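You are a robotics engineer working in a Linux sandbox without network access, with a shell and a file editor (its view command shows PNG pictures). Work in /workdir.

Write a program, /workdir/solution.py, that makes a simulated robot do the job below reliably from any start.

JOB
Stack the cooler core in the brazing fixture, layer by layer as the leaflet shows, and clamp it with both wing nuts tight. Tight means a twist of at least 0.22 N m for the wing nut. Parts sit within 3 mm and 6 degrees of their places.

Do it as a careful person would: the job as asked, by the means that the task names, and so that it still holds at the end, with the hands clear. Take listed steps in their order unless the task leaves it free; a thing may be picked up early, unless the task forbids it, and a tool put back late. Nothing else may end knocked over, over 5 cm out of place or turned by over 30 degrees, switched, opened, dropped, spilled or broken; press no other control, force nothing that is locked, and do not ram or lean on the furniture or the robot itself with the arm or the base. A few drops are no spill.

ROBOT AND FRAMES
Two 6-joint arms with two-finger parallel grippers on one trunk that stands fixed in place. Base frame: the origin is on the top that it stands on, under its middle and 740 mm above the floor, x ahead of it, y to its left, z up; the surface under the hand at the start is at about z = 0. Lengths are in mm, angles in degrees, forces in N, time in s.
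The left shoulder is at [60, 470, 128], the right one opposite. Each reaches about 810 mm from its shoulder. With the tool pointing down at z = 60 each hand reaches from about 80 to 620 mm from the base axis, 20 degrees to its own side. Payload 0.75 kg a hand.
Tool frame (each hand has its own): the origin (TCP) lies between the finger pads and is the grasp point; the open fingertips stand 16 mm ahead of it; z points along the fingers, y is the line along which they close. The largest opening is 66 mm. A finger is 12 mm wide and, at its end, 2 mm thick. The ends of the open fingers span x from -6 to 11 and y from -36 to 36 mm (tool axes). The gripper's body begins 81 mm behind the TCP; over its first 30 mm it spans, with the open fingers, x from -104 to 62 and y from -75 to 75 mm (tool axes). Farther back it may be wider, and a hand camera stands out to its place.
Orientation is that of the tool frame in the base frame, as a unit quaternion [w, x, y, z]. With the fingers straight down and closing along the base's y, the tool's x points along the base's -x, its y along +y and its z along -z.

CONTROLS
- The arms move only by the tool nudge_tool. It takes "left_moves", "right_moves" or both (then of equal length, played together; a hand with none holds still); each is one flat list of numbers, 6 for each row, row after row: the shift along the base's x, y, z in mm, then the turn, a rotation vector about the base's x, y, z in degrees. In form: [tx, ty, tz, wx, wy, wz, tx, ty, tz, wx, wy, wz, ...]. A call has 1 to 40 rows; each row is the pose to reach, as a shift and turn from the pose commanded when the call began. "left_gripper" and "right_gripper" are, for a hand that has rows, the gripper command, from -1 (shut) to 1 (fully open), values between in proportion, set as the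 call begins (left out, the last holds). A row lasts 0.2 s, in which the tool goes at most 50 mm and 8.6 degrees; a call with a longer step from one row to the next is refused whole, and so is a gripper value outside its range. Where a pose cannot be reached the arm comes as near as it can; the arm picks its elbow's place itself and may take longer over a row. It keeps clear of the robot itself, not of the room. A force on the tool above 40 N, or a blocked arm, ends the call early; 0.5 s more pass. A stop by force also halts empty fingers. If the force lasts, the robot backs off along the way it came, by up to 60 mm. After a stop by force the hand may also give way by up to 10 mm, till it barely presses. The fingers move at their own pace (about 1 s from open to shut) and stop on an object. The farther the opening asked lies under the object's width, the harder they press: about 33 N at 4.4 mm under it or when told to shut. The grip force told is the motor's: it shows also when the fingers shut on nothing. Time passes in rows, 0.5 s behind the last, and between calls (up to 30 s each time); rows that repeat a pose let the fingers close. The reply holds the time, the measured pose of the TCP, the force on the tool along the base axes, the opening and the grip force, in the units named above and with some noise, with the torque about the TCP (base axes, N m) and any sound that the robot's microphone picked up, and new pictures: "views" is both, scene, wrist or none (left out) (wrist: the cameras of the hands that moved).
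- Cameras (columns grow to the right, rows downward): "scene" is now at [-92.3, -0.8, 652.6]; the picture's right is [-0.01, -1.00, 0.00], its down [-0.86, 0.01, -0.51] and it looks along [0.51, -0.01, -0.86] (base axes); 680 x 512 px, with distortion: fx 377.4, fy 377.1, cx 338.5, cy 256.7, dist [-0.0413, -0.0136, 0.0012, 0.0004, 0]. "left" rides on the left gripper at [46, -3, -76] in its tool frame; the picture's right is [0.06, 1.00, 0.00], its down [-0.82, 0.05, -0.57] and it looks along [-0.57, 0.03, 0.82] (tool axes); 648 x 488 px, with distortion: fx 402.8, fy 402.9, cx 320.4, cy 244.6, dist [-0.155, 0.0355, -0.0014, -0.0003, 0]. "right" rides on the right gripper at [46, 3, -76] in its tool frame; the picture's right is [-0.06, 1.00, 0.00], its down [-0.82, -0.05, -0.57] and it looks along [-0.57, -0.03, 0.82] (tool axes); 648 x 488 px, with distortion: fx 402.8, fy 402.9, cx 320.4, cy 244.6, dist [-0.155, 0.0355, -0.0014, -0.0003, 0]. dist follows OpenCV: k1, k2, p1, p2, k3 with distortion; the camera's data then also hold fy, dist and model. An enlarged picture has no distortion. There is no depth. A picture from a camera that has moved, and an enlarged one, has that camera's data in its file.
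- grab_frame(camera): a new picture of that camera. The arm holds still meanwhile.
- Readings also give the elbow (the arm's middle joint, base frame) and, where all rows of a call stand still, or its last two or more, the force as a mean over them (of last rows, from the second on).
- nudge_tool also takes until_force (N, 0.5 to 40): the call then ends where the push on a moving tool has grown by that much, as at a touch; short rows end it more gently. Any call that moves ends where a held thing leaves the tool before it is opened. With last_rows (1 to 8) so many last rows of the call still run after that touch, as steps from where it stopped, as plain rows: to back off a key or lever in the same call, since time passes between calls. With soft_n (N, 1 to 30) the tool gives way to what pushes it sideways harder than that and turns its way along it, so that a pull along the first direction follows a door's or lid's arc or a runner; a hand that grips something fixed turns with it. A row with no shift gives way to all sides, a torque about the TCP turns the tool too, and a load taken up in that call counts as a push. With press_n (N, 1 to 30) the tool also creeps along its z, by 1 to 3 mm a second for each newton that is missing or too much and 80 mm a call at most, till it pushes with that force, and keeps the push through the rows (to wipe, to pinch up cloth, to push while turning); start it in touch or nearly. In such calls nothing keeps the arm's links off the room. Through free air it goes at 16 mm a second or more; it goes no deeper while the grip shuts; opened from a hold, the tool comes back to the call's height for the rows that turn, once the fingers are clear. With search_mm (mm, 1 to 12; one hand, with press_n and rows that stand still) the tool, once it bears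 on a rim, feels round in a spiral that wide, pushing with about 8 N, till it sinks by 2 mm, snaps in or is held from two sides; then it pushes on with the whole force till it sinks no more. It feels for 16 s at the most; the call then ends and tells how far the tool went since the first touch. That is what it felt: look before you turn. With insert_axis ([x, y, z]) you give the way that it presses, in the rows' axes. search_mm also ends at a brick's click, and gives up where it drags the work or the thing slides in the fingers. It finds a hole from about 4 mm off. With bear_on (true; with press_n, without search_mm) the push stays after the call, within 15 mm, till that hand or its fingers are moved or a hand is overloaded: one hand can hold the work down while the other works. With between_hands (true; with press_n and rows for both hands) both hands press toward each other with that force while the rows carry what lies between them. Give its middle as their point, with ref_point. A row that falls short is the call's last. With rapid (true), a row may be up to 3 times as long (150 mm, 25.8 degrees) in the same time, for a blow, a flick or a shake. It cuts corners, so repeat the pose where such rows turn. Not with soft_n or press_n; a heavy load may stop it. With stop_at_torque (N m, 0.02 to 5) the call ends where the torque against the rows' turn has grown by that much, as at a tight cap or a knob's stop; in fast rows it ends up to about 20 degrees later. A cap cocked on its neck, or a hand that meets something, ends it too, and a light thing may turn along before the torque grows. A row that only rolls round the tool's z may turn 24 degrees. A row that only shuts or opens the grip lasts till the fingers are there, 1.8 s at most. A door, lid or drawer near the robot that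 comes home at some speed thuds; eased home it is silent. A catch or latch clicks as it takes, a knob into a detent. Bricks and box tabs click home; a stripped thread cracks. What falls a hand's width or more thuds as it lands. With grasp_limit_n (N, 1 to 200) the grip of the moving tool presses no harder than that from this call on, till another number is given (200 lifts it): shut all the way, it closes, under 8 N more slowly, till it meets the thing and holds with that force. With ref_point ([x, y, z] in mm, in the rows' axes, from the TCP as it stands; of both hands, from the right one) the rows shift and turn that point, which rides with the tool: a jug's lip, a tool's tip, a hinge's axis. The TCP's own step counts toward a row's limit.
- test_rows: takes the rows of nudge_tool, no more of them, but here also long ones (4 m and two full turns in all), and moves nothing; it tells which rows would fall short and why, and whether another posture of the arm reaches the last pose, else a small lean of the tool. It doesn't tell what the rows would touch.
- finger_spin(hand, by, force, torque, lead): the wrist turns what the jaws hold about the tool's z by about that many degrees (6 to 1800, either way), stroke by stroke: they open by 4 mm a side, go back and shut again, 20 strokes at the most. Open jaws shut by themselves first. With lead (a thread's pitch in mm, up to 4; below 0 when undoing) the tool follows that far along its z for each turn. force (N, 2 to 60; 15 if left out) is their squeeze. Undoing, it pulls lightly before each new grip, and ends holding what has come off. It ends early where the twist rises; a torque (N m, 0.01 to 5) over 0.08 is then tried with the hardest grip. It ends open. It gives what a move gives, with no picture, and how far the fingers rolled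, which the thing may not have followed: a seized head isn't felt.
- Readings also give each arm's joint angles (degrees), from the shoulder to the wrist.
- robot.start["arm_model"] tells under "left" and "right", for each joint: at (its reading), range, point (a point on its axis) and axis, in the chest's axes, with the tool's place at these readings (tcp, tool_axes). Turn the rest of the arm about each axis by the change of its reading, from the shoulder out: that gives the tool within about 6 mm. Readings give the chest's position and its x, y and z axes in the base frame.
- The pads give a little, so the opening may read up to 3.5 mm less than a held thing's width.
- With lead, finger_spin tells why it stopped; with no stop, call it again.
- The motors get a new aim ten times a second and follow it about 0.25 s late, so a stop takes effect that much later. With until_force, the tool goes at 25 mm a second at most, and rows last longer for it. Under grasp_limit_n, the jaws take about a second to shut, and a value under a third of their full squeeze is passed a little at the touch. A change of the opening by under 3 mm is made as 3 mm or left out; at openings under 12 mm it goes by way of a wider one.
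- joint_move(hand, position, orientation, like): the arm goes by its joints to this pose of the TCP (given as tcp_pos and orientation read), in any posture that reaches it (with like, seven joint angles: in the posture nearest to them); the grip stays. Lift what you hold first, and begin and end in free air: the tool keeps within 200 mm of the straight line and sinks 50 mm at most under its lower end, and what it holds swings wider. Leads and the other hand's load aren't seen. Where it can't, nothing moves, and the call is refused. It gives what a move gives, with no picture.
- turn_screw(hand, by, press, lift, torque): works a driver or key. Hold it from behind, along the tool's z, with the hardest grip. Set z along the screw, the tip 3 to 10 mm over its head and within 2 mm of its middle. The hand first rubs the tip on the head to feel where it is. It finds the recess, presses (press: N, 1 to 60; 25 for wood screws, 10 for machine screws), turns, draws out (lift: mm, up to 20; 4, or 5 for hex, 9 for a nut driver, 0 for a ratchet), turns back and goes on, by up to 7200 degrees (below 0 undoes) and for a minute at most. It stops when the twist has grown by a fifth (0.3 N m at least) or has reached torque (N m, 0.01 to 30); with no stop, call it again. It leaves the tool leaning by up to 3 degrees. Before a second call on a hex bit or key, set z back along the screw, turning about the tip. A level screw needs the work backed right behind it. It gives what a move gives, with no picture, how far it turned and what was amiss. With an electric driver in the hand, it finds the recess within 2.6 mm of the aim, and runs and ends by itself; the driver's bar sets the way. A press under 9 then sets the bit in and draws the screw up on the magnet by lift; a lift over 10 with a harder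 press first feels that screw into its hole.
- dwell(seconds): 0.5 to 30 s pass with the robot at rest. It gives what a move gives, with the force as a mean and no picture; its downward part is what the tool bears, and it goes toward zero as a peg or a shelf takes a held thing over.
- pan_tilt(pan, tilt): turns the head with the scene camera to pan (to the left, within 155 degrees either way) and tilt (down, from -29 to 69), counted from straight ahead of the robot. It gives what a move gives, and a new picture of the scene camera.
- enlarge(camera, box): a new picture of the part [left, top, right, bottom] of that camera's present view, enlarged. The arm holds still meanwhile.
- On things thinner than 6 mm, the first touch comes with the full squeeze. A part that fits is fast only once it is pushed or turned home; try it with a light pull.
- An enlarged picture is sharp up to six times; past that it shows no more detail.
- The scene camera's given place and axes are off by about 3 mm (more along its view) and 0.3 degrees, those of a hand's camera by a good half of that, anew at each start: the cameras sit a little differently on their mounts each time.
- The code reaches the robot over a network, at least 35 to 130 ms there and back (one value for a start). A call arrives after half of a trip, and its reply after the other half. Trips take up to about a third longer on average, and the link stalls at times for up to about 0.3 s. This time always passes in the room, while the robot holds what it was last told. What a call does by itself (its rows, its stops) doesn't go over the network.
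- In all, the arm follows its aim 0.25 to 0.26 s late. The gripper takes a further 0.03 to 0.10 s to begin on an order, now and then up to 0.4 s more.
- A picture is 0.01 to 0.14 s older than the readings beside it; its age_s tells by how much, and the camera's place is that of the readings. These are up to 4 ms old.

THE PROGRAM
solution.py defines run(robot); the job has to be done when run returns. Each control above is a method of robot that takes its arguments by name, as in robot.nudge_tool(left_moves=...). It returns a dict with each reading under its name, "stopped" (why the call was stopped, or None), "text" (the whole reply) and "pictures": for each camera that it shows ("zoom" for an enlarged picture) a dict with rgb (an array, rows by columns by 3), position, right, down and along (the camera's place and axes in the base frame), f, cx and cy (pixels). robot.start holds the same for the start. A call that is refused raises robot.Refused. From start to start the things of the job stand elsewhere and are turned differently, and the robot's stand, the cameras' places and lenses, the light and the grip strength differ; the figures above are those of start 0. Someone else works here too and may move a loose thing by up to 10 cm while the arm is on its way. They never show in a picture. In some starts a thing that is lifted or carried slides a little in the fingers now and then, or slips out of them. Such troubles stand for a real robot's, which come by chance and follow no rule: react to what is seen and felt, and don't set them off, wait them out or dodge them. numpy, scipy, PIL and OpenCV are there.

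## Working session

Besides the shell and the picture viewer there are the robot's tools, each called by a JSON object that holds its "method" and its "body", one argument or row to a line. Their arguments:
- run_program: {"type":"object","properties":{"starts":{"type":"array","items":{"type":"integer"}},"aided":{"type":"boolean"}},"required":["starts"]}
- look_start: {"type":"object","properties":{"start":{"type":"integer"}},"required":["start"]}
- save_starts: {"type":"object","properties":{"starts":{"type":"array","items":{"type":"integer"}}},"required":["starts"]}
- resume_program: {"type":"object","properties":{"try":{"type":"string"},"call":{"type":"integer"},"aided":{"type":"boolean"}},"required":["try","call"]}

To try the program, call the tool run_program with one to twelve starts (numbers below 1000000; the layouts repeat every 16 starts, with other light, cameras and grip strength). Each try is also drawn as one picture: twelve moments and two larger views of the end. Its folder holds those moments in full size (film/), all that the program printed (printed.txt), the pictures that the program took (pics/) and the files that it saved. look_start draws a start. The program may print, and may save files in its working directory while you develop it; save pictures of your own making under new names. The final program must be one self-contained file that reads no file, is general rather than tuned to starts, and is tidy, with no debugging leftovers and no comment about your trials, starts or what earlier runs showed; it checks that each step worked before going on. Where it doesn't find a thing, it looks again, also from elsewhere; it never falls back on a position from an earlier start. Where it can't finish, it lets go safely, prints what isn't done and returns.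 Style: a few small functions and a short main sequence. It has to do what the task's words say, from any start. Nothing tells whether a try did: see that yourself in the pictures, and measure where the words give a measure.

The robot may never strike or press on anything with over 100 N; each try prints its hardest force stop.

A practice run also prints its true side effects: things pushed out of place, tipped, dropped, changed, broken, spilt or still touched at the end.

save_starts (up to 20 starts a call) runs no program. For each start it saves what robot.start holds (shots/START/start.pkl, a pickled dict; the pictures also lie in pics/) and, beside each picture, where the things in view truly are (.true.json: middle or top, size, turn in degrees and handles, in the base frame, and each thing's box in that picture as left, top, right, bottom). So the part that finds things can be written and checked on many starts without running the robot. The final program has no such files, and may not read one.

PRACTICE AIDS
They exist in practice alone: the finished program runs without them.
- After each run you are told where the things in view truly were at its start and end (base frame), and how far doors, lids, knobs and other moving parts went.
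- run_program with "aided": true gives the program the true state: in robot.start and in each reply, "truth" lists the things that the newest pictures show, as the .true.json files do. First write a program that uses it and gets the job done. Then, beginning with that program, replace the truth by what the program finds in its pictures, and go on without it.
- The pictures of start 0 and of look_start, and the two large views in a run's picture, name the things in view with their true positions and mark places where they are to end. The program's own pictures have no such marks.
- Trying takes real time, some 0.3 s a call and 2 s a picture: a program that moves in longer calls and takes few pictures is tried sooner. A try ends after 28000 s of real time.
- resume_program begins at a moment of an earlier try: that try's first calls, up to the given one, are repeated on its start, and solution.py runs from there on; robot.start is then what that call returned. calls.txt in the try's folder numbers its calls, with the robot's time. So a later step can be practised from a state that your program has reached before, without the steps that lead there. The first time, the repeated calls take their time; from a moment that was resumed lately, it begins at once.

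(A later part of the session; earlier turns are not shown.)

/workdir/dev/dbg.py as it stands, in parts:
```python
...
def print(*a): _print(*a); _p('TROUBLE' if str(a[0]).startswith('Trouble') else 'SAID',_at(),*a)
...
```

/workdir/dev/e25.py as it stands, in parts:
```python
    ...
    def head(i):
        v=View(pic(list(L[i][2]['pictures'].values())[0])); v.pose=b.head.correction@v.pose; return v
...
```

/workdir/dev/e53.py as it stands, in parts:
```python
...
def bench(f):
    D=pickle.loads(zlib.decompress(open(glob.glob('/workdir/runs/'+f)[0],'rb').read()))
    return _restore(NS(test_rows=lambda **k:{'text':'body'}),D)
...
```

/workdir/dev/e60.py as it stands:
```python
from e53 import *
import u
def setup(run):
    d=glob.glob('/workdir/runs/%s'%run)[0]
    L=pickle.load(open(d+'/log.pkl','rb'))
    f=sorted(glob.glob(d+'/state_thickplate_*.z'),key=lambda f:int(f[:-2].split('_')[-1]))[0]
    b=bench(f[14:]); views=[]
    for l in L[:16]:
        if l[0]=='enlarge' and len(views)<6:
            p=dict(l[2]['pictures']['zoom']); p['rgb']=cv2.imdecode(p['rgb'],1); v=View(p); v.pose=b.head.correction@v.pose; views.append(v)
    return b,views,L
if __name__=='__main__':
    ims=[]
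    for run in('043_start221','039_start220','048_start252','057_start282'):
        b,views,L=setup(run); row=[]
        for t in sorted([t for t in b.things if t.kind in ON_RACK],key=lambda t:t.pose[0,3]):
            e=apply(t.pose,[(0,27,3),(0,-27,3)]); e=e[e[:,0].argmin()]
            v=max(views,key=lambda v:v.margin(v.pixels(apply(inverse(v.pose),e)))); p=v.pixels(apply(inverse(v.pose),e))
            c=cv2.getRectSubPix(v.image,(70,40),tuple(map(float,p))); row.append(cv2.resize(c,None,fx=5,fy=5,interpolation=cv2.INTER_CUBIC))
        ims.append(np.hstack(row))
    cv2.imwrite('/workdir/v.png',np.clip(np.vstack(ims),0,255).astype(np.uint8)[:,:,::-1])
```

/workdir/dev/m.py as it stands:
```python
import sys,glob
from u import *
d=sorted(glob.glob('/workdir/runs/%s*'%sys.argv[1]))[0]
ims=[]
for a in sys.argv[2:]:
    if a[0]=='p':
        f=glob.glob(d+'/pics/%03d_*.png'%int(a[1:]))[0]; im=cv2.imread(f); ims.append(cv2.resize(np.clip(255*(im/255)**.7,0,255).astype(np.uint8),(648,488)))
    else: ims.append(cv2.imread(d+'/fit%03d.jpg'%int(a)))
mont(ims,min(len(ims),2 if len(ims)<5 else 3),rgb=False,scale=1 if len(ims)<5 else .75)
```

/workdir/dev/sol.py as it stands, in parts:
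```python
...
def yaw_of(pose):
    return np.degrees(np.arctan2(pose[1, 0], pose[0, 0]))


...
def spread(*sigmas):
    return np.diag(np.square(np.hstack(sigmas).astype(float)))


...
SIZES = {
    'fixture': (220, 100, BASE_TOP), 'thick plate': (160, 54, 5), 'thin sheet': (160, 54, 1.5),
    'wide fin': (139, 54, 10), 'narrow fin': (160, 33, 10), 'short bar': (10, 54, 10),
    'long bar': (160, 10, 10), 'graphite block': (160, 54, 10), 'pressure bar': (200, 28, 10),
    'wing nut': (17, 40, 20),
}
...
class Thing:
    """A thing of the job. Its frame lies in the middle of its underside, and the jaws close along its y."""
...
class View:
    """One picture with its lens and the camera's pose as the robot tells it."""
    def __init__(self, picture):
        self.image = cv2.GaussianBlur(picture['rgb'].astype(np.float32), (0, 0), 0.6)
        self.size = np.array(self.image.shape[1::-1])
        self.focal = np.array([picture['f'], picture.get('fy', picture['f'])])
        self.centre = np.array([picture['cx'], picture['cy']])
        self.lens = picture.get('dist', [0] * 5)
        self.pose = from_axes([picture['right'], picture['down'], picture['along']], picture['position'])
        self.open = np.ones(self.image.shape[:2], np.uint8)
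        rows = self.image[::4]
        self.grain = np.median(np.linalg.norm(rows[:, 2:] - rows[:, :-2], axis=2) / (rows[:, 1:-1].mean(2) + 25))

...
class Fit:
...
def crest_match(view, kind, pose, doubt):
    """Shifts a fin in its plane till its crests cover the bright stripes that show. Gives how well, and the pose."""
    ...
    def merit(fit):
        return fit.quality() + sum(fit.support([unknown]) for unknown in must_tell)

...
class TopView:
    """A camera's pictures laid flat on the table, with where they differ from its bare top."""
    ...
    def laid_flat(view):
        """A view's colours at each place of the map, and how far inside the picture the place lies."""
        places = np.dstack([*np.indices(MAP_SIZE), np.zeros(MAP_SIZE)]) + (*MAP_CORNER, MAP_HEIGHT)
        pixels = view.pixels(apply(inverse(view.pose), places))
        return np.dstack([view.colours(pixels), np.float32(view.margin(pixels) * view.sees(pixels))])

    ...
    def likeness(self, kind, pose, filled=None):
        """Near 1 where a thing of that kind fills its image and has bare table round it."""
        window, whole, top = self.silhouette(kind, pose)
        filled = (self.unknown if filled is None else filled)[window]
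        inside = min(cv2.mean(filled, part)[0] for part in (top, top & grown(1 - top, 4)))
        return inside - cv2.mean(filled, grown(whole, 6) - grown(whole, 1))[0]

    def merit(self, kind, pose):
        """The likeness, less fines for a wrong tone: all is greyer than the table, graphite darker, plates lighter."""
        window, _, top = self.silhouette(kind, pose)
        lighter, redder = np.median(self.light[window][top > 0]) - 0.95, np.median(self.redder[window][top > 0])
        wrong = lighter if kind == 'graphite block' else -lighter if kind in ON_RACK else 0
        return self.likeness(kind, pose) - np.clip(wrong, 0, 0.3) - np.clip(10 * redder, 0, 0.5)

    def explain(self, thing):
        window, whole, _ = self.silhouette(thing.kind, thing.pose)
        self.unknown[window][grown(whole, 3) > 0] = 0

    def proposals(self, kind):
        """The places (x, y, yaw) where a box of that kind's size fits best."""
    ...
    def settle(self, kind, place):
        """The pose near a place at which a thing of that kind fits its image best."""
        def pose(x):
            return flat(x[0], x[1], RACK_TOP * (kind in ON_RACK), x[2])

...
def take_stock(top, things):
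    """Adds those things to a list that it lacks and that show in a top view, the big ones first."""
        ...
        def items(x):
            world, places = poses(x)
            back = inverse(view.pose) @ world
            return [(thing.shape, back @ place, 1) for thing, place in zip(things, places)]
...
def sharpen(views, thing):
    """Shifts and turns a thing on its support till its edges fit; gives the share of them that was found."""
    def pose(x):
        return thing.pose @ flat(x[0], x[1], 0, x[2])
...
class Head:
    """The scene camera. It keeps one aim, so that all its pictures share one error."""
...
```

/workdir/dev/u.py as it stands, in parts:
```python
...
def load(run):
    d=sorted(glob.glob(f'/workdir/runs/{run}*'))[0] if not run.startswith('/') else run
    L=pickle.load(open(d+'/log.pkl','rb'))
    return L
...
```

```bash
cd /workdir/dev; cat > e62.py <<'E'
from e53 import *
def views_after(run,call,b):
    L=pickle.load(open('/workdir/runs/%s/log.pkl'%run,'rb')); views=[]
    for l in L[call:call+40]:
        if l[0]=='enlarge' and tuple(l[1]['box']) in Head.TILES and len(views)<6:
            p=dict(l[2]['pictures']['zoom']); p['rgb']=cv2.imdecode(p['rgb'],1); v=View(p); v.pose=b.head.correction@v.pose; views.append(v)
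    return views
if __name__=='__main__':
    b=bench('058_start289/state_trouble_454.z'); V=views_after('058_start289',454,b); top=TopView(V)
    keep=[t for t in b.things if t.stacked or t is b.fixture or top.likeness(t.kind,t.pose)>0.6]
    for t in keep: top.explain(t)
    for p in top.proposals('wide fin')[:8]:
        t=Thing('wide fin',top.settle('wide fin',p)); m=top.merit(t.kind,t.pose); q=sharpen(V,t)
        print(t.pose[:2,3].round(),round(yaw_of(t.pose)),'merit %.2f sharpen %.2f'%(m,q),'crest %.2f'%max(crest_match(v,'wide fin',t.pose,spread(2,2,2))[0] for v in V))
    layers=np.array([top.laid_flat(v) for v in V]); best=np.take_along_axis(layers,layers[...,3:].argmax(0)[None],0)[0][...,:3]
    im=np.vstack([best[::-1,::-1],np.dstack([top.unknown[::-1,::-1]*255]*3)]).clip(0,255).astype(np.uint8)
    cv2.imwrite('/workdir/v.png',cv2.resize(im,None,fx=.7,fy=.7,interpolation=cv2.INTER_AREA)[:,:,::-1])
E
python3 e62.py
```

```text
[245. 366.] 96 merit 0.95 sharpen 0.77 crest 0.93
[404. 571.] 51 merit 0.52 sharpen 0.36 crest 0.00
[395. 476.] 5 merit 0.14 sharpen 0.22 crest 0.00
[208. 561.] 89 merit 0.26 sharpen 0.29 crest 0.00
[ 135. -472.] 90 merit 0.28 sharpen 0.33 crest 0.00
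[333. 484.] 164 merit 0.22 sharpen 0.21 crest 0.00
[ 66. 399.] 1 merit 0.33 sharpen 0.19 crest 0.00
[120. 419.] 45 merit 0.31 sharpen 0.41 crest 0.00
```

View /workdir/v.png

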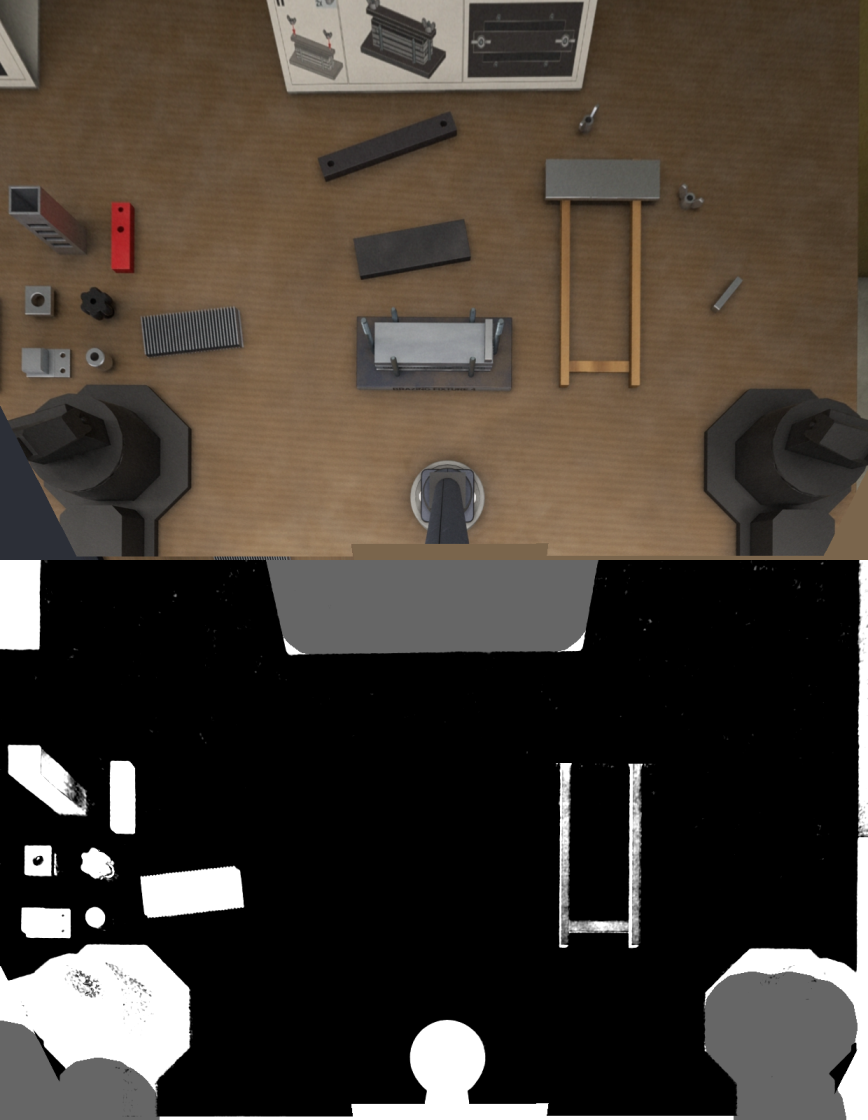

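```bash
cd /workdir/runs; n=$(grep -n "== pressure" 058_start296/trace.txt | head -1 | cut -d: -f1); sed -n "$((n)),$((n+75))p" 058_start296/trace.txt | cut -c1-190; echo; grep -B6 -A2 TROUBLE 058_start292/trace.txt | cut -c1-150
```

```text
== pressure bar @584 t1146
 take right pressure bar [552.4 -13.8   0. ] yaw -122 hold [35.   0.   2.8] lean 15 cost 7.6 SLIDE to [432.3 -63.6   0. ] @584 t1146
  fit 126 @587 take_bearings q 0.99/65 s 0.94 x [-0.8 -0.   0.1 -0.1 -0.1 -0. ]
  lower z33 [-0.7 -1.2  0.9 -0.1  0.  -0.1] @588
  fit 127 @589 look_at/hand pressure bar q 1.00/118 s 0.98 x [ 0.5  0.8 -0.2  0.   0.   0.3]
  top 9.8
  lower z3 [ 0.6  0.4 -0.3  0.1 -0.2 -0.1] @591
  trim z3 [ 0.6  0.4 -0.3  0.1 -0.2 -0.1] @591
 took gap 27.7 force 24.6 @594 t1177
 take right pressure bar [436.2 -62.7   0. ] yaw -122 hold [0.  0.  1.9] lean 5 cost 0.2  to [263.2  23.9  69. ] @599 t1186
  fit 128 @601 take_bearings q 0.90/254 s 0.85 x [ 0.   0.4 -0.2  0.  -0.1 -0. ]
  lower z32 [-0.   0.6  0.9  0.1 -0.1  0. ] @602
  fit 129 @603 look_at/hand pressure bar q 0.96/147 s 0.94 x [ 0.5  0.5 -0.9  0.   0.1 -0.1]
  fit 130 @603 look_at/hand pressure bar q 0.99/147 s 0.94 x [ 0.6  0.5 -1.   0.   0.1 -0. ]
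  top 9.0
  lower z1 [ 0.  -1.2  0.5  0.   0.  -0.1] @605
  trim z1 [ 0.2  0.1  0.3  0.4  0.  -0.1] @606
 took gap 27.7 force 23.9 @607 t1198
  fit 131 @612 check_grip/hand pressure bar q 1.00/167 s 0.99 x [-0.7 -0.5  1.3  0.1  0.2  0.2]
  trim z100 [-0.1 -0.1 -0.7 -0.1  0.1 -0. ] @614
  fit 132 @615 check_grip/hand pressure bar q 0.98/166 s 0.97 x [-0.3 -0.1 -0.9  0.  -0.7  0. ]
  fit 133 @616 check_aim/head pressure bar q 0.99/211 s 0.95 x [ 0.1  0.7  1.5 -0.   0.7 -0.2]
  trim z99 [ 0.3 -0.   0.4 -0.1  0.1 -0.1] @619
  fit 134 @620 check_grip/hand pressure bar q 0.99/165 s 0.98 x [-0.2 -0.6 -1.5  0.1 -0.7  0.2]
  fit 135 @621 check_aim/head pressure bar q 1.00/211 s 0.99 x [ 0.3  0.7  1.5 -0.   0.7 -0.2]
  trim z99 [ 0.4 -0.   0.7 -0.1  0.1 -0.1] @622
  fit 136 @623 check_grip/hand pressure bar q 0.99/165 s 0.98 x [-0.2 -0.7 -1.5  0.1 -0.7  0.2]
  fit 137 @624 check_aim/head pressure bar q 1.00/212 s 0.99 x [ 0.3  0.5  1.3 -0.2  0.7 -0.2]
  trim z100 [ 0.  -0.9 -0.  -0.3  0.7  0.2] @628
TROUBLE @630 t1232 Trouble: the right hand met something 11 mm too early.
  @631 nudge_tool stopped: stopped in row 6 (right hand): the held thing left the tool; the commanded pose is now the measured one stopped in row 6 (right hand): the held thing left the tool
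TROUBLE @631 t1234 Trouble: the pressure bar slipped out of the right hand.
  FIXTURE MOVED [ 5.6 -0.7 -0.   0.  -0.   0.6]
  hunt pressure bar [271.2  16.7  70.1] ypr [-82.8   0.    0. ] @638 t1246
  hunt pressure bar [262.2  20.   83.2] ypr [90.8 10.2 -0.2] @645 t1268
  fit 138 @645 track_down q 0.94/700 s 0.92 x [-0.3 -0.  -0.   0.1 -0.3  0. ]
  tracked pressure bar [262.2  19.6  83.2] ypr [90.8  9.9 -0.2] @645 t1268
survey @656 t1294 missing []
== pressure bar @656 t1294
 take left pressure bar [262.3  18.8  78.3] yaw 91 hold [0.  0.  1.9] lean 5 cost 0.2  to [262.6  18.3  69. ] @656 t1294
  fit 139 @659 take_bearings q 0.77/317 s 0.77 x [-0.4 -0.1  0.1  0.  -0.  -0. ]
  lower z110 [-0.3 -0.6  0.1 -0.2 -0.   0.3] @660
  fit 140 @661 look_at/hand pressure bar q 0.98/138 s 0.90 x [-0.1 -0.8 -1.4  0.1 -0.9  0. ]
  top 86.9
  lower z79 [-0.  -0.5  0.1 -0.  -0.1  0. ] @663
  trim z79 [-0.  -0.5  0.  -0.  -0.1  0. ] @663
 took gap 27.7 force 23.8 @664 t1314
  @665 nudge_tool stopped: stopped in row 6 (left hand): the held thing left the tool; the commanded pose is now the measured one stopped in row 6 (left hand): the held thing left the tool; 
TROUBLE @665 t1317 Trouble: the pressure bar slipped out of the left hand.
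  FIXTURE MOVED [-2.1 -0.6  0.   0.  -0.   0.2]
  hunt pressure bar [270.6  17.6  70. ] ypr [-82.8   0.    0. ] @672 t1330
  hunt pressure bar [270.   19.9  70. ] ypr [97.2  0.   0. ] @679 t1352
  fit 141 @679 track_down q 0.72/295 s 0.55 x [ 0.   0.2 -0.  -0.  -0.  -0.2]
  tracked pressure bar [269.9  19.9  70. ] ypr [97. -0. -0.] @679 t1352
survey @690 t1377 missing []
== pressure bar @690 t1377
 take left pressure bar [269.9  19.9  65. ] yaw 97 hold [0.  0.  1.5] lean 0 cost 0.0  to [261.9  20.4  69. ] @690 t1377
  fit 142 @693 take_bearings q 0.86/113 s 0.82 x [-0.2 -0.1  0.  -0.   0.1  0. ]
  lower z96 [-0.2 -1.3  1.1 -0.3 -0.1  0.1] @694
  fit 143 @695 look_at/hand pressure bar q 0.75/200 s 0.71 x [-2.3  8.5 -0.3  0.1  0.  -6. ]
  lower z96 [ 0.8 -0.7  1.1 -0.3 -0.  -0.1] @696
  fit 144 @697 look_at/hand pressure bar q 0.64/135 s 0.58 x [-0.2 -1.9  0.   0.   0.   1.1]
  top 74.8
  lower z66 [-1.4  0.2  0.9  0.   0.  -0.1] @699
  trim z67 [ 0.1 -0.9  0.1 -0.4 -0.4 -0.1] @702
 took gap 26.2 force 23.8 @703 t1403
  fit 145 @708 check_grip/hand pressure bar q 0.65/163 s 0.53 x [ 0.3  2.6  3.  -0.2  7.1 -1.1]
  trim z98 [ -1.1   1.3 -18.2   1.9   0.8  -0. ] @713
  fit 146 @714 check_grip/hand pressure bar q 0.58/174 s 0.45 x [-1.8  0.9 -0.1 -0.   9.2 -0.3]
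  fit 147 @715 check_aim/head pressure bar q 0.49/207 s 0.40 x [ 2.7 -3.   5.9  0.5  4.1  1.3]
REFUSED nudge_tool row 1 steps farther than a row can; nothing moved
TROUBLE @716 t1419 Trouble: row 1 steps farther than a row can; nothing moved.
  @718 nudge_tool stopped: stopped in row 2 (left hand): the force on the tool passed its limit at 40 N (the readings are from after the stop); the commanded pose is now the measured one sto
TROUBLE @718 t1423 Trouble: the left arm was stopped: stopped in row 2 (left hand): the force on the tool passed its limit at 40 N (the readings are from after the stop); the commanded pose 
  @720 nudge_tool stopped: stopped in row 3 (left hand): the force on the tool passed its limit at 40 N (the readings are from after the stop); the commanded pose is now the measured one sto
TROUBLE @720 t1426 Trouble: the left arm was stopped: stopped in row 3 (left hand): the force on the tool passed its limit at 40 N (the readings are from after the stop); the commanded pose 

  lower z35 [-4.3 -2.1  1.4 -0.1  0.3 -0.3] @337
  lower z37 [ 1.4  0.1  0.1 -0.1  0.   0.2] @338
 take left long bar [610.7 340.9   0. ] yaw -150 hold [0.  0.  4.5] lean 0 cost 0.0  to [235.2  73.3  32.8] @341 t655
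  fit 76 @344 take_bearings q 0.92/121 s 0.91 x [ 0.5  0.1 -0.1 -0.   0.   0. ]
  lower z34 [-0.3  2.5  3.   0.1 -0.2 -0.2] @345
  fit 77 @346 look_at/hand long bar q 0.98/160 s 0.00 x [ 6.6 -0.1  0.   0.  -0.  -0. ]
TROUBLE @346 t664 Trouble: the long bar is not where it was.
survey @360 t680 missing []
== long bar @360 t680
--
  lower z35 [-4.  -1.9  0.6  0.   0.2 -0.4] @366
  lower z37 [ 0.4 -0.2 -0.5 -0.   0.1  0.1] @367
 take left long bar [610.7 340.9   0. ] yaw 30 hold [0.  0.  4.5] lean 0 cost 0.1  to [235.2  73.3  32.8] @370 t709
  fit 78 @373 take_bearings q 0.68/64 s 0.34 x [-1.   0.1 -0.2 -0.  -0.1 -0. ]
  lower z34 [ 0.4  0.1 -0.7 -0.2 -0.1 -0.1] @374
  fit 79 @375 look_at/hand long bar q 0.96/98 s 0.00 x [-0.  -0.1  0.3  0.  -0.  -0.1]
TROUBLE @375 t720 Trouble: the long bar is not where it was.
survey @389 t733 missing []
== long bar @389 t733
--
  lower z35 [-12.1  -2.3  -3.1   0.4   1.3  -1. ] @395
  lower z37 [ 0.5 -0.9  0.1 -0.5 -0.2 -0.1] @396
 take left long bar [610.7 340.9   0. ] yaw 30 hold [-10.    0.    4.5] lean 0 cost 0.7  to [235.2  73.3  32.8] @399 t762
  fit 80 @402 take_bearings q 0.77/62 s 0.47 x [-0.3  0.  -0.   0.  -0.  -0. ]
  lower z34 [-1.   1.6 -1.9  0.   0.4 -0. ] @403
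  fit 81 @404 look_at/hand long bar q 0.89/112 s 0.02 x [-0.  -0.1  0.2  0.  -0.  -0.1]
TROUBLE @404 t773 Trouble: the long bar is not where it was.
survey @418 t786 missing []
== long bar @418 t786
```

```bash
cd /workdir/dev; python3 m.py 058_start296 136 137 138 141 143 147; python3 - <<'E'
from d import *
L=pickle.load(open('/workdir/runs/058_start296/log.pkl','rb'))
for i in range(624,634):
    n,k,r,_=L[i]
    if 'right_tcp_pos' in r: print(i,n,r['right_tcp_pos'],r['right_wrist_force'],r['right_torque'],r['right_finger_gap'],len(k.get('right_moves',[]))//6, np.round(k.get('right_moves',[0]*12)[-12:-6],1))
E
```

```text
625 nudge_tool [264.2, 11.0, 113.9] [-0.6, -0.6, -5.0] [0.07, 0.02, -0.01] 27.7 5 [-0.7  0.4  0.7  0.1  0.2  0.2]
626 nudge_tool [264.2, 9.5, 114.3] [-4.3, -8.5, -8.0] [0.14, -0.07, -0.01] 27.7 5 [ 0.1 -1.6 -2.1 -0.4  0.1 -0.2]
627 nudge_tool [264.7, 9.8, 114.3] [0.4, 1.6, -3.6] [-0.15, 0.1, 0.0] 27.7 5 [  0.2   0.8 -12.6  -1.1   0.5  -0.2]
628 nudge_tool [264.7, 9.2, 112.9] [-3.1, -5.8, -7.2] [0.11, -0.04, 0.02] 27.7 5 [  0.9   1.1 -12.7  -1.    0.4   0.2]
629 nudge_tool [263.9, 12.1, 90.2] [-0.1, 0.6, 1.1] [-0.11, -0.08, -0.06] 27.7 11 [ -1.3   1.4 -47.4  -1.1  -0.2   0.2]
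630 nudge_tool [264.0, 12.1, 90.1] [1.3, 3.3, 4.0] [-0.28, 0.0, -0.02] 27.7 7 [  0.3  -4.9 -24.8  -2.6   1.   -0.2]
631 nudge_tool [264.5, 12.3, 123.5] [-0.7, 0.0, 0.2] [-0.1, 0.01, 0.0] 0.0 7 [-0.7  0.4 51.1  2.3 -1.   0.1]
632 nudge_tool [262.6, 10.0, 133.6] [1.4, 4.0, 1.4] [-0.17, 0.1, 0.01] 0.0 5 [-2.  -1.9 28.2  0.9 -0.3  0.1]
633 joint_move [262.9, 10.5, 134.5] [-5.2, -9.4, -4.4] [0.2, -0.04, 0.03] 0.0 0 [0 0 0 0 0 0]
```

View /workdir/v.png

```text
read_image /workdir/v.png failed: ret.returncode=1, ret.stderr=b'convert: the picture is 4374x732 pixels; each side may be at most 4096\n'
```

```bash
cd /workdir/dev; python3 - <<'E'
import cv2,numpy as np
d='/workdir/runs/058_start296/fit%03d.jpg'
a=[cv2.imread(d%n) for n in (136,137,138,141,143,147)]
im=np.vstack([np.hstack([a[0],a[1],a[4]]),a[2][:,:1944],a[3][:,:1944]])
cv2.imwrite('/workdir/v.png',cv2.resize(im,None,fx=.8,fy=.8,interpolation=cv2.INTER_AREA))
E
```

```text
(no output)
```

View /workdir/v.png

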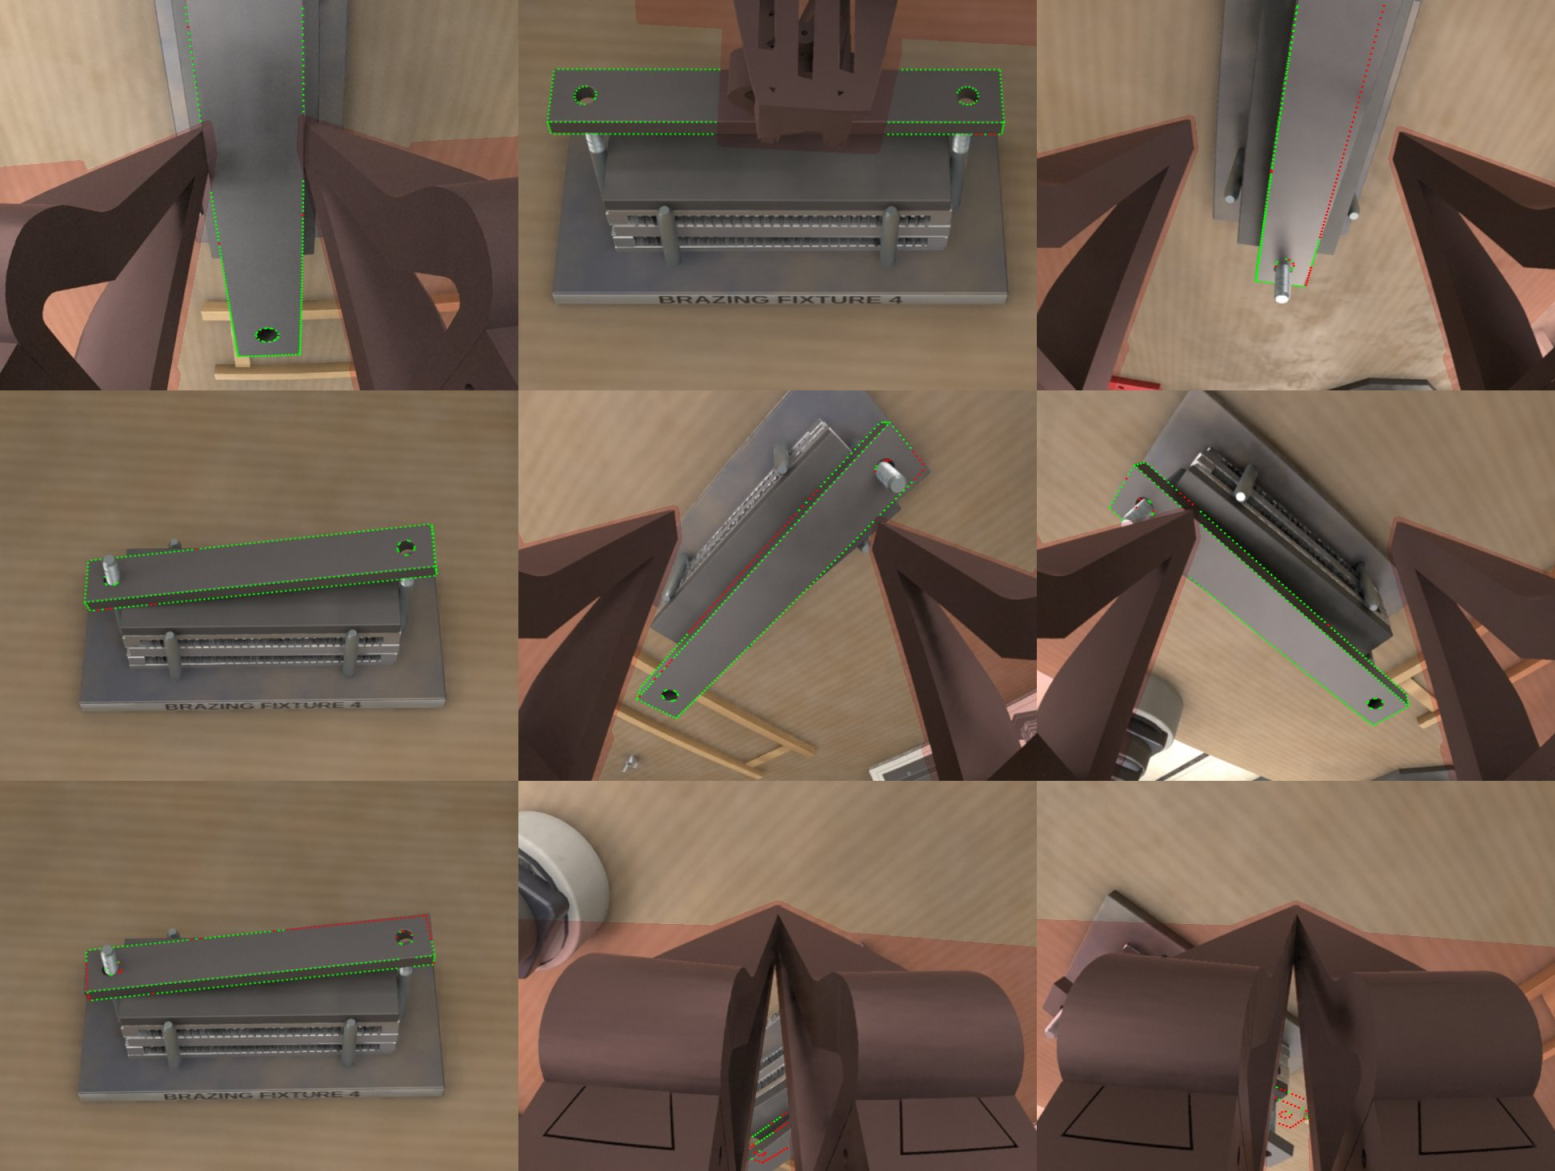

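```bash
cd /workdir/dev; cat > e63.py <<'E'
from e60 import *
import sys
runs=sorted(glob.glob('/workdir/runs/05[278]_start*'))[int(sys.argv[1])::2]
for d in runs:
    b,V,L=setup(d[14:]); top=TopView(V); out=[]
    th=take_stock(top,[])
    top2=TopView(V); tr={}
    for t in th:
        s=copy(t); m=top2.merit(t.kind,t.pose); q=sharpen(V,s); tr[t.kind]=min(tr.get(t.kind,(9,9,9)),(round(m+q,2),round(m,2),round(q,2)))
    for kind in SIZES:
        for p in top.proposals(kind):
            t=Thing(kind,top.settle(kind,p)); m=top.merit(kind,t.pose)
            if m>.45:
                q=sharpen(V,t)
                if m+q>1.1: out.append('%s(%d,%d) %.2f+%.2f'%(kind,*t.pose[:2,3],m,q))
    print(d[-3:],'worst true',sorted((v[0],k) for k,v in tr.items())[:2],'| fakes',out,flush=True)
E
(timeout 560 python3 e63.py 0 > /tmp/a0.txt 2>&1 &  timeout 560 python3 e63.py 1 > /tmp/a1.txt 2>&1; wait); cat /tmp/a0.txt /tmp/a1.txt | sed 's/np.float64//g; s/np.float32//g' | cut -c1-260
```

```text
264 worst true [((1.64), 'thick plate'), ((1.72), 'wide fin')] | fakes ['short bar(231,571) 0.56+0.57']
266 worst true [((1.72), 'thick plate'), ((1.77), 'wide fin')] | fakes []
268 worst true [((1.72), 'thick plate'), ((1.73), 'wide fin')] | fakes []
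270 worst true [((1.53), 'wide fin'), ((1.72), 'long bar')] | fakes ['short bar(323,543) 0.53+0.63', 'wing nut(233,591) 0.57+0.71']
272 worst true [((1.77), 'thick plate'), ((1.77), 'wide fin')] | fakes ['short bar(330,542) 0.52+0.67']
274 worst true [((1.58), 'short bar'), ((1.61), 'wide fin')] | fakes ['short bar(334,545) 0.56+0.54', 'wing nut(635,539) 0.65+0.47']
276 worst true [((1.8), 'thick plate'), ((1.85), 'fixture')] | fakes ['wing nut(261,552) 0.60+0.54']
278 worst true [((1.72), 'thick plate'), ((1.76), 'wide fin')] | fakes ['wing nut(639,-112) 0.63+0.48']
280 worst true [((1.68), 'thick plate'), ((1.76), 'wide fin')] | fakes ['short bar(339,592) 0.56+0.55', 'short bar(229,566) 0.57+0.60', 'short bar(659,585) 0.59+0.52', 'short bar(332,490) 0.50+0.62', 'short bar(641,606) 0.64+0.68', 'short bar(448,600) 0.46+0.7
282 worst true [((1.7), 'thick plate'), ((1.82), 'wide fin')] | fakes []
284 worst true [((1.69), 'thick plate'), ((1.8), 'wing nut')] | fakes ['short bar(408,590) 0.61+0.55', 'short bar(116,385) 0.49+0.63']
286 worst true [((1.68), 'thick plate'), ((1.68), 'wide fin')] | fakes []
288 worst true [((1.73), 'narrow fin'), ((1.74), 'wide fin')] | fakes []
290 worst true [((1.62), 'wide fin'), ((1.64), 'short bar')] | fakes ['short bar(338,548) 0.55+0.55', 'short bar(225,595) 0.58+0.59', 'short bar(228,521) 0.56+0.67', 'short bar(312,601) 0.56+0.55', 'short bar(418,522) 0.50+0.78', 'wing nut(325,448) 0.61+0.51',
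292 worst true [((1.69), 'thick plate'), ((1.76), 'fixture')] | fakes ['wing nut(252,561) 0.61+0.56']
294 worst true [((1.64), 'wide fin'), ((1.72), 'thick plate')] | fakes ['wing nut(242,590) 0.62+0.52']
296 worst true [((1.68), 'thick plate'), ((1.69), 'wide fin')] | fakes ['short bar(322,586) 0.59+0.55', 'short bar(659,594) 0.60+0.50', 'short bar(230,575) 0.56+0.71', 'short bar(117,392) 0.50+0.61', 'short bar(420,574) 0.50+0.75', 'wing nut(242,547) 0.60+0.54
298 worst true [((1.67), 'thick plate'), ((1.81), 'short bar')] | fakes []
265 worst true [((1.68), 'wide fin'), ((1.71), 'thick plate')] | fakes []
267 worst true [((1.61), 'thick plate'), ((1.64), 'wide fin')] | fakes ['thick plate(652,610) 1.00+0.45', 'thin sheet(655,613) 0.99+0.57', 'short bar(604,595) 0.60+0.53', 'short bar(175,574) 0.55+0.72', 'wing nut(269,495) 0.62+0.51']
269 worst true [((1.78), 'thick plate'), ((1.78), 'wing nut')] | fakes ['short bar(334,544) 0.52+0.64', 'short bar(424,612) 0.53+0.64', 'wing nut(245,593) 0.58+0.58', 'wing nut(419,605) 0.55+0.61']
271 worst true [((1.66), 'thick plate'), ((1.7), 'wide fin')] | fakes []
273 worst true [((1.55), 'thick plate'), ((1.64), 'wide fin')] | fakes ['thick plate(658,606) 1.00+0.50', 'thin sheet(659,609) 1.00+0.42', 'short bar(179,569) 0.56+0.56', 'wing nut(190,542) 0.60+0.57', 'wing nut(295,578) 0.61+0.52', 'wing nut(269,577) 0.70+0.4
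275 worst true [((1.52), 'wide fin'), ((1.72), 'narrow fin')] | fakes ['wing nut(416,605) 0.53+0.63']
277 worst true [((1.57), 'thick plate'), ((1.67), 'short bar')] | fakes ['short bar(340,521) 0.57+0.54', 'short bar(231,515) 0.57+0.62', 'short bar(229,595) 0.57+0.61', 'wing nut(325,442) 0.61+0.49', 'wing nut(642,545) 0.64+0.49']
279 worst true [((1.73), 'thick plate'), ((1.75), 'wide fin')] | fakes ['short bar(644,-66) 0.47+0.71']
281 worst true [((1.66), 'wide fin'), ((1.77), 'thick plate')] | fakes ['short bar(121,391) 0.62+0.56', 'wing nut(263,557) 0.61+0.50']
283 worst true [((1.62), 'thick plate'), ((1.71), 'wide fin')] | fakes ['thick plate(660,602) 1.00+0.46', 'thin sheet(662,606) 1.00+0.53', 'wide fin(654,609) 1.00+0.56', 'narrow fin(666,596) 0.60+0.53', 'short bar(273,579) 0.60+0.66', 'short bar(183,568) 0.56+
285 worst true [((1.77), 'thick plate'), ((1.79), 'wide fin')] | fakes ['wing nut(261,556) 0.61+0.54']
287 worst true [((1.68), 'wide fin'), ((1.77), 'thick plate')] | fakes ['short bar(114,383) 0.51+0.61', 'short bar(42,371) 0.49+0.62']
289 worst true [((1.59), 'thick plate'), ((1.67), 'wide fin')] | fakes ['thick plate(661,601) 1.00+0.38', 'thin sheet(664,604) 1.00+0.40', 'wide fin(657,610) 1.00+0.38', 'short bar(184,568) 0.55+0.66', 'short bar(399,601) 0.48+0.68', 'wing nut(275,489) 0.62+0.
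291 worst true [((1.59), 'narrow fin'), ((1.61), 'wide fin')] | fakes []
293 worst true [((1.56), 'thick plate'), ((1.73), 'wing nut')] | fakes ['wide fin(268,618) 0.97+0.79', 'short bar(333,514) 0.58+0.62', 'short bar(226,514) 0.56+0.56', 'short bar(223,588) 0.58+0.54', 'graphite block(276,618) 0.74+0.62', 'wing nut(487,537) 0.46+
295 worst true [((1.71), 'thick plate'), ((1.74), 'short bar')] | fakes ['short bar(636,-70) 0.47+0.74']
297 worst true [((1.66), 'wide fin'), ((1.7), 'thick plate')] | fakes []
299 worst true [((1.61), 'thick plate'), ((1.66), 'wide fin')] | fakes ['thick plate(655,604) 1.00+0.49', 'thin sheet(657,607) 1.00+0.51', 'wide fin(654,613) 1.00+0.26', 'short bar(178,568) 0.56+0.65', 'short bar(607,588) 0.59+0.54']
```

```bash
cd /workdir; wc -l src/*; cat src/10_geometry* src/20_shapes*
```

```text
   90 src/10_geometry.py
  140 src/20_shapes.py
  232 src/30_vision.py
  236 src/40_survey.py
   97 src/45_hunt.py
  334 src/50_arm.py
  249 src/60_bench.py
  354 src/70_handling.py
  142 src/80_nuts.py
   90 src/90_main.py
 1964 total
"""Stacks the cooler core in the brazing fixture and clamps it with the two wing nuts.

Things are found by fitting their edges in the pictures. The head camera maps the table; the hand
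cameras tie each arm's joint readings to that map. Lengths are in mm, angles in degrees.
"""
from collections import namedtuple
from copy import copy
from itertools import product, takewhile

import cv2
import numpy as np
from scipy.optimize import linear_sum_assignment, minimize
from scipy.spatial import ConvexHull
from scipy.spatial.transform import Rotation


class Trouble(Exception):
    """A step did not work out."""


# ---------------------------------------------------------------- poses

def frame(shift=(0, 0, 0), turn=(0, 0, 0)):
    """A 4 x 4 pose from a shift and a rotation vector."""
    pose = np.eye(4)
    pose[:3, :3] = cv2.Rodrigues(np.radians(np.asarray(turn, float)))[0]
    pose[:3, 3] = shift
    return pose


def flat(x=0, y=0, z=0, yaw=0):
    return frame((x, y, z), (0, 0, yaw))


def moved(pose, step):
    """The pose after a shift and turn along its own axes."""
    return pose @ frame(step[:3], step[3:6])


def inverse(pose):
    back = np.eye(4)
    back[:3, :3] = pose[:3, :3].T
    back[:3, 3] = -pose[:3, :3].T @ pose[:3, 3]
    return back


def apply(pose, points):
    return np.asarray(points) @ pose[:3, :3].T + pose[:3, 3]


def turn_of(matrix):
    return Rotation.from_matrix(matrix[:3, :3]).as_rotvec(degrees=True)


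def yaw_of(pose):
    return np.degrees(np.arctan2(pose[1, 0], pose[0, 0]))


def step_between(start, end):
    """The shift and turn, along the start's own axes, that leads to the end."""
    change = inverse(start) @ end
    return np.r_[change[:3, 3], turn_of(change)]


def row_between(start, end):
    """The shift and turn, along the base's axes, that leads from start to end."""
    return np.r_[end[:3, 3] - start[:3, 3], turn_of(end[:3, :3] @ start[:3, :3].T)]


def from_axes(axes, position):
    pose = frame(position)
    pose[:3, :3] = Rotation.from_matrix(np.transpose(axes)).as_matrix()
    return pose


def spread(*sigmas):
    return np.diag(np.square(np.hstack(sigmas).astype(float)))


def raised(pose, height):
    return frame((0, 0, height)) @ pose


def lies_flat(pose):
    return pose[..., 2, 2] > np.cos(np.radians(1.5))


def first(entry):
    return entry[0]


# ---------------------------------------------------------------- the things of the job

class Shape:
    """Convex bodies, and the rims of holes in them, in a thing's own frame."""

    def __init__(self, *bodies, rims=()):
        self.bodies, self.planes, edges = bodies, [], []
        for points in bodies:
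            hull = ConvexHull(points)
            faces = hull.equations
            self.planes.append(np.unique(faces.round(5), axis=0))
            for i, k in np.ndindex(hull.neighbors.shape):
                j = hull.neighbors[i, k]
                if i < j and faces[i, :3] @ faces[j, :3] < 0.9999:
                    edges.append((*points[np.delete(hull.simplices[i], k)], faces[i], faces[j]))
        for rim in rims:
            top = np.array([0, 0, 1, -rim[0, 2]])
            edges += [(a, b, top, -top) for a, b in zip(rim, np.roll(rim, 1, axis=0))]
        self.starts, self.ends, self.left, self.right = map(np.array, zip(*edges))
        self.sharp = (self.left[:, :3] * self.right[:, :3]).sum(1) < 0.7
        self.lengths = np.linalg.norm(self.ends - self.starts, axis=1)
        self.points = np.vstack(bodies)
        self.middles = np.array([(body.min(0) + body.max(0)) / 2 for body in bodies])
        self.radii = np.array([np.linalg.norm(np.ptp(body, axis=0)) / 2 for body in bodies])

    def shown(self, eyes):
        """Which edges show to an eye (x, y, z, 1), or to each of several."""
        return self.bordering(eyes) | ((eyes @ self.left.T > 0) & self.sharp)

    def bordering(self, eyes):
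        return (eyes @ self.left.T > 0) ^ (eyes @ self.right.T > 0)

    def along_edges(self, edges, step):
        """Evenly spaced points on some of the edges, with their directions and their edges."""
        total = np.cumsum(self.lengths[edges])
        at = np.arange(step / 2, self.lengths[edges].sum(), step)
        number = np.searchsorted(total, at)
        edge = edges[number]
        along = (self.ends - self.starts)[edge] / self.lengths[edge, None]
        return self.ends[edge] + along * (at - total[number])[:, None], along, edge

    def outline(self, eye, step):
        return self.along_edges(np.flatnonzero(self.shown(np.r_[eye, 1])), step)[:2]

    def hides(self, eye, points):
        """Which of the points lie behind the shape, seen from the eye."""
        rays = points - eye
        lengths = np.linalg.norm(rays, axis=1)
        offsets = self.middles - eye
        near = (offsets ** 2).sum(1) - (rays / lengths[:, None] @ offsets.T) ** 2 < self.radii ** 2
        hidden = np.zeros(len(points), bool)
        for planes, mine in zip(self.planes, near.T):
            if mine.any():
                slope = rays[mine] @ planes[:, :3].T + 1e-9
                cut = -(planes @ np.r_[eye, 1] + 0.2) / slope
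                enter = np.where(slope < 0, cut, 0).max(1)
                leave = np.where(slope > 0, cut, 9).min(1)
                hidden[mine] |= (enter < leave) & (enter < 1 - 0.5 / lengths[mine])
        return hidden


def block(length, width, height):
    return np.array(list(product((-length / 2, length / 2), (-width / 2, width / 2), (0, height))))


def circle(x, y, z, radius):
    angles = np.linspace(0, 2 * np.pi, 16, endpoint=False)
    return np.c_[x + radius * np.cos(angles), y + radius * np.sin(angles), np.full(16, z)]


def post(x, y, *rings):
    """A round body through rings of (height, radius)."""
    return np.vstack([circle(x, y, z, radius) for z, radius in rings])


STUD_X, STUD_TOP, PIN_TOP, BASE_TOP, RACK_TOP = 84.75, 93.4, 62.7, 12.0, 12.0
SIZES = {
    'fixture': (220, 100, BASE_TOP), 'thick plate': (160, 54, 5), 'thin sheet': (160, 54, 1.5),
    'wide fin': (139, 54, 10), 'narrow fin': (160, 33, 10), 'short bar': (10, 54, 10),
    'long bar': (160, 10, 10), 'graphite block': (160, 54, 10), 'pressure bar': (200, 28, 10),
    'wing nut': (17, 40, 20),
}
GRIPS = {  # the fingertips' height above the underside, and the squeeze and the weight in N
    'thick plate': (-4.5, 200, 1.15), 'thin sheet': (-7, 20, 0.35), 'wide fin': (1.5, 12, 0.3),
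    'narrow fin': (3, 12, 0.2), 'short bar': (1.5, 25, 0.15), 'long bar': (4.5, 200, 0.4),
    'graphite block': (1.5, 25, 1.5), 'pressure bar': (1.5, 200, 4.3), 'wing nut': (4, 12, 0.2),
}
ON_RACK = ('thick plate', 'thin sheet')
CRESTS = {'wide fin': (0, 30), 'narrow fin': (1, 8)}  # the axis across them, and their number
WING = [(6.2, 2.9), (12.5, 2.9), (20, 13.1), (18.6, 19.2), (12.4, 19.2), (6.2, 10.6)]
SHAPES = {kind: Shape(block(*size)) for kind, size in SIZES.items()} | {
    'fixture': Shape(
        block(*SIZES['fixture']),
        *[post(x, y, (BASE_TOP, 4), (PIN_TOP - 5, 4), (PIN_TOP, 2.1))
          for x, y in product((-52, 52), (-31.75, 31.75))],
        *[post(x, 0, (BASE_TOP, 4), (STUD_TOP - 1.5, 4), (STUD_TOP, 2.9)) for x in (-STUD_X, STUD_X)]),
    'wide fin': Shape(block(133.6, 54, 10)),
    'narrow fin': Shape(block(160, 28.4, 10)),
    'short bar': Shape(block(9.6, 53.6, 9.6) + (0, 0, 0.2)),
    'long bar': Shape(block(159.5, 9.5, 9.5) + (0, 0, 0.25)),
    'pressure bar': Shape(block(*SIZES['pressure bar']), rims=[circle(x, 0, 10, 4.8) for x in (-STUD_X, STUD_X)]),
    'wing nut': Shape(
        post(0, 0, (0, 9.3), (10.6, 7.6)),
        *[np.array([(x, side * y, z) for y, z in WING for x in (-1.9, 1.9)]) for side in (-1, 1)],
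        rims=[circle(0, 0, 10.6, 4.45)]),
}
TIP = np.array([4.1, 0, 15.6])
FINGER = np.array([(-1.05, 0, 15.6), (-21.2, 5.65, -41), (-1.05, 0.1, 15.6), (-21.2, 29.5, -41),
                   (9.25, 0, 15.6), (19.5, 5.65, -41), (9.25, 0.1, 15.6), (19.6, 29.5, -41)])
KNUCKLE = np.array(list(product((-24, 29), (5.6, 45), (-42, -62))))
HAND_CAMERA = np.array(list(product((34, 62), (-15, 15), (-68, -81))))
HAND_RAIL = np.array(list(product((-29, 29), (-70, 70), (-66, -130))))
HAND_BODY = np.array(list(product((-104, 62), (-75, 75), (-81, -160))))


def on_jaws(points, gap):
    """A finger's points, which count from its inner face, for both jaws in the tool's frame."""
    return [(points + (0, gap / 2, 0)) * (1, side, 1) for side in (-1, 1)]


class Thing:
    """A thing of the job. Its frame lies in the middle of its underside, and the jaws close along its y."""

    def __init__(self, kind, pose):
        self.kind, self.pose = kind, pose
        self.sure, self.astray, self.stacked, self.home = kind not in ON_RACK, False, False, pose

    @property
    def shape(self):
        return SHAPES[self.kind]

    @property
    def size(self):
        return SIZES[self.kind]

    @property
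    def weight(self):
        return GRIPS[self.kind][2]
```

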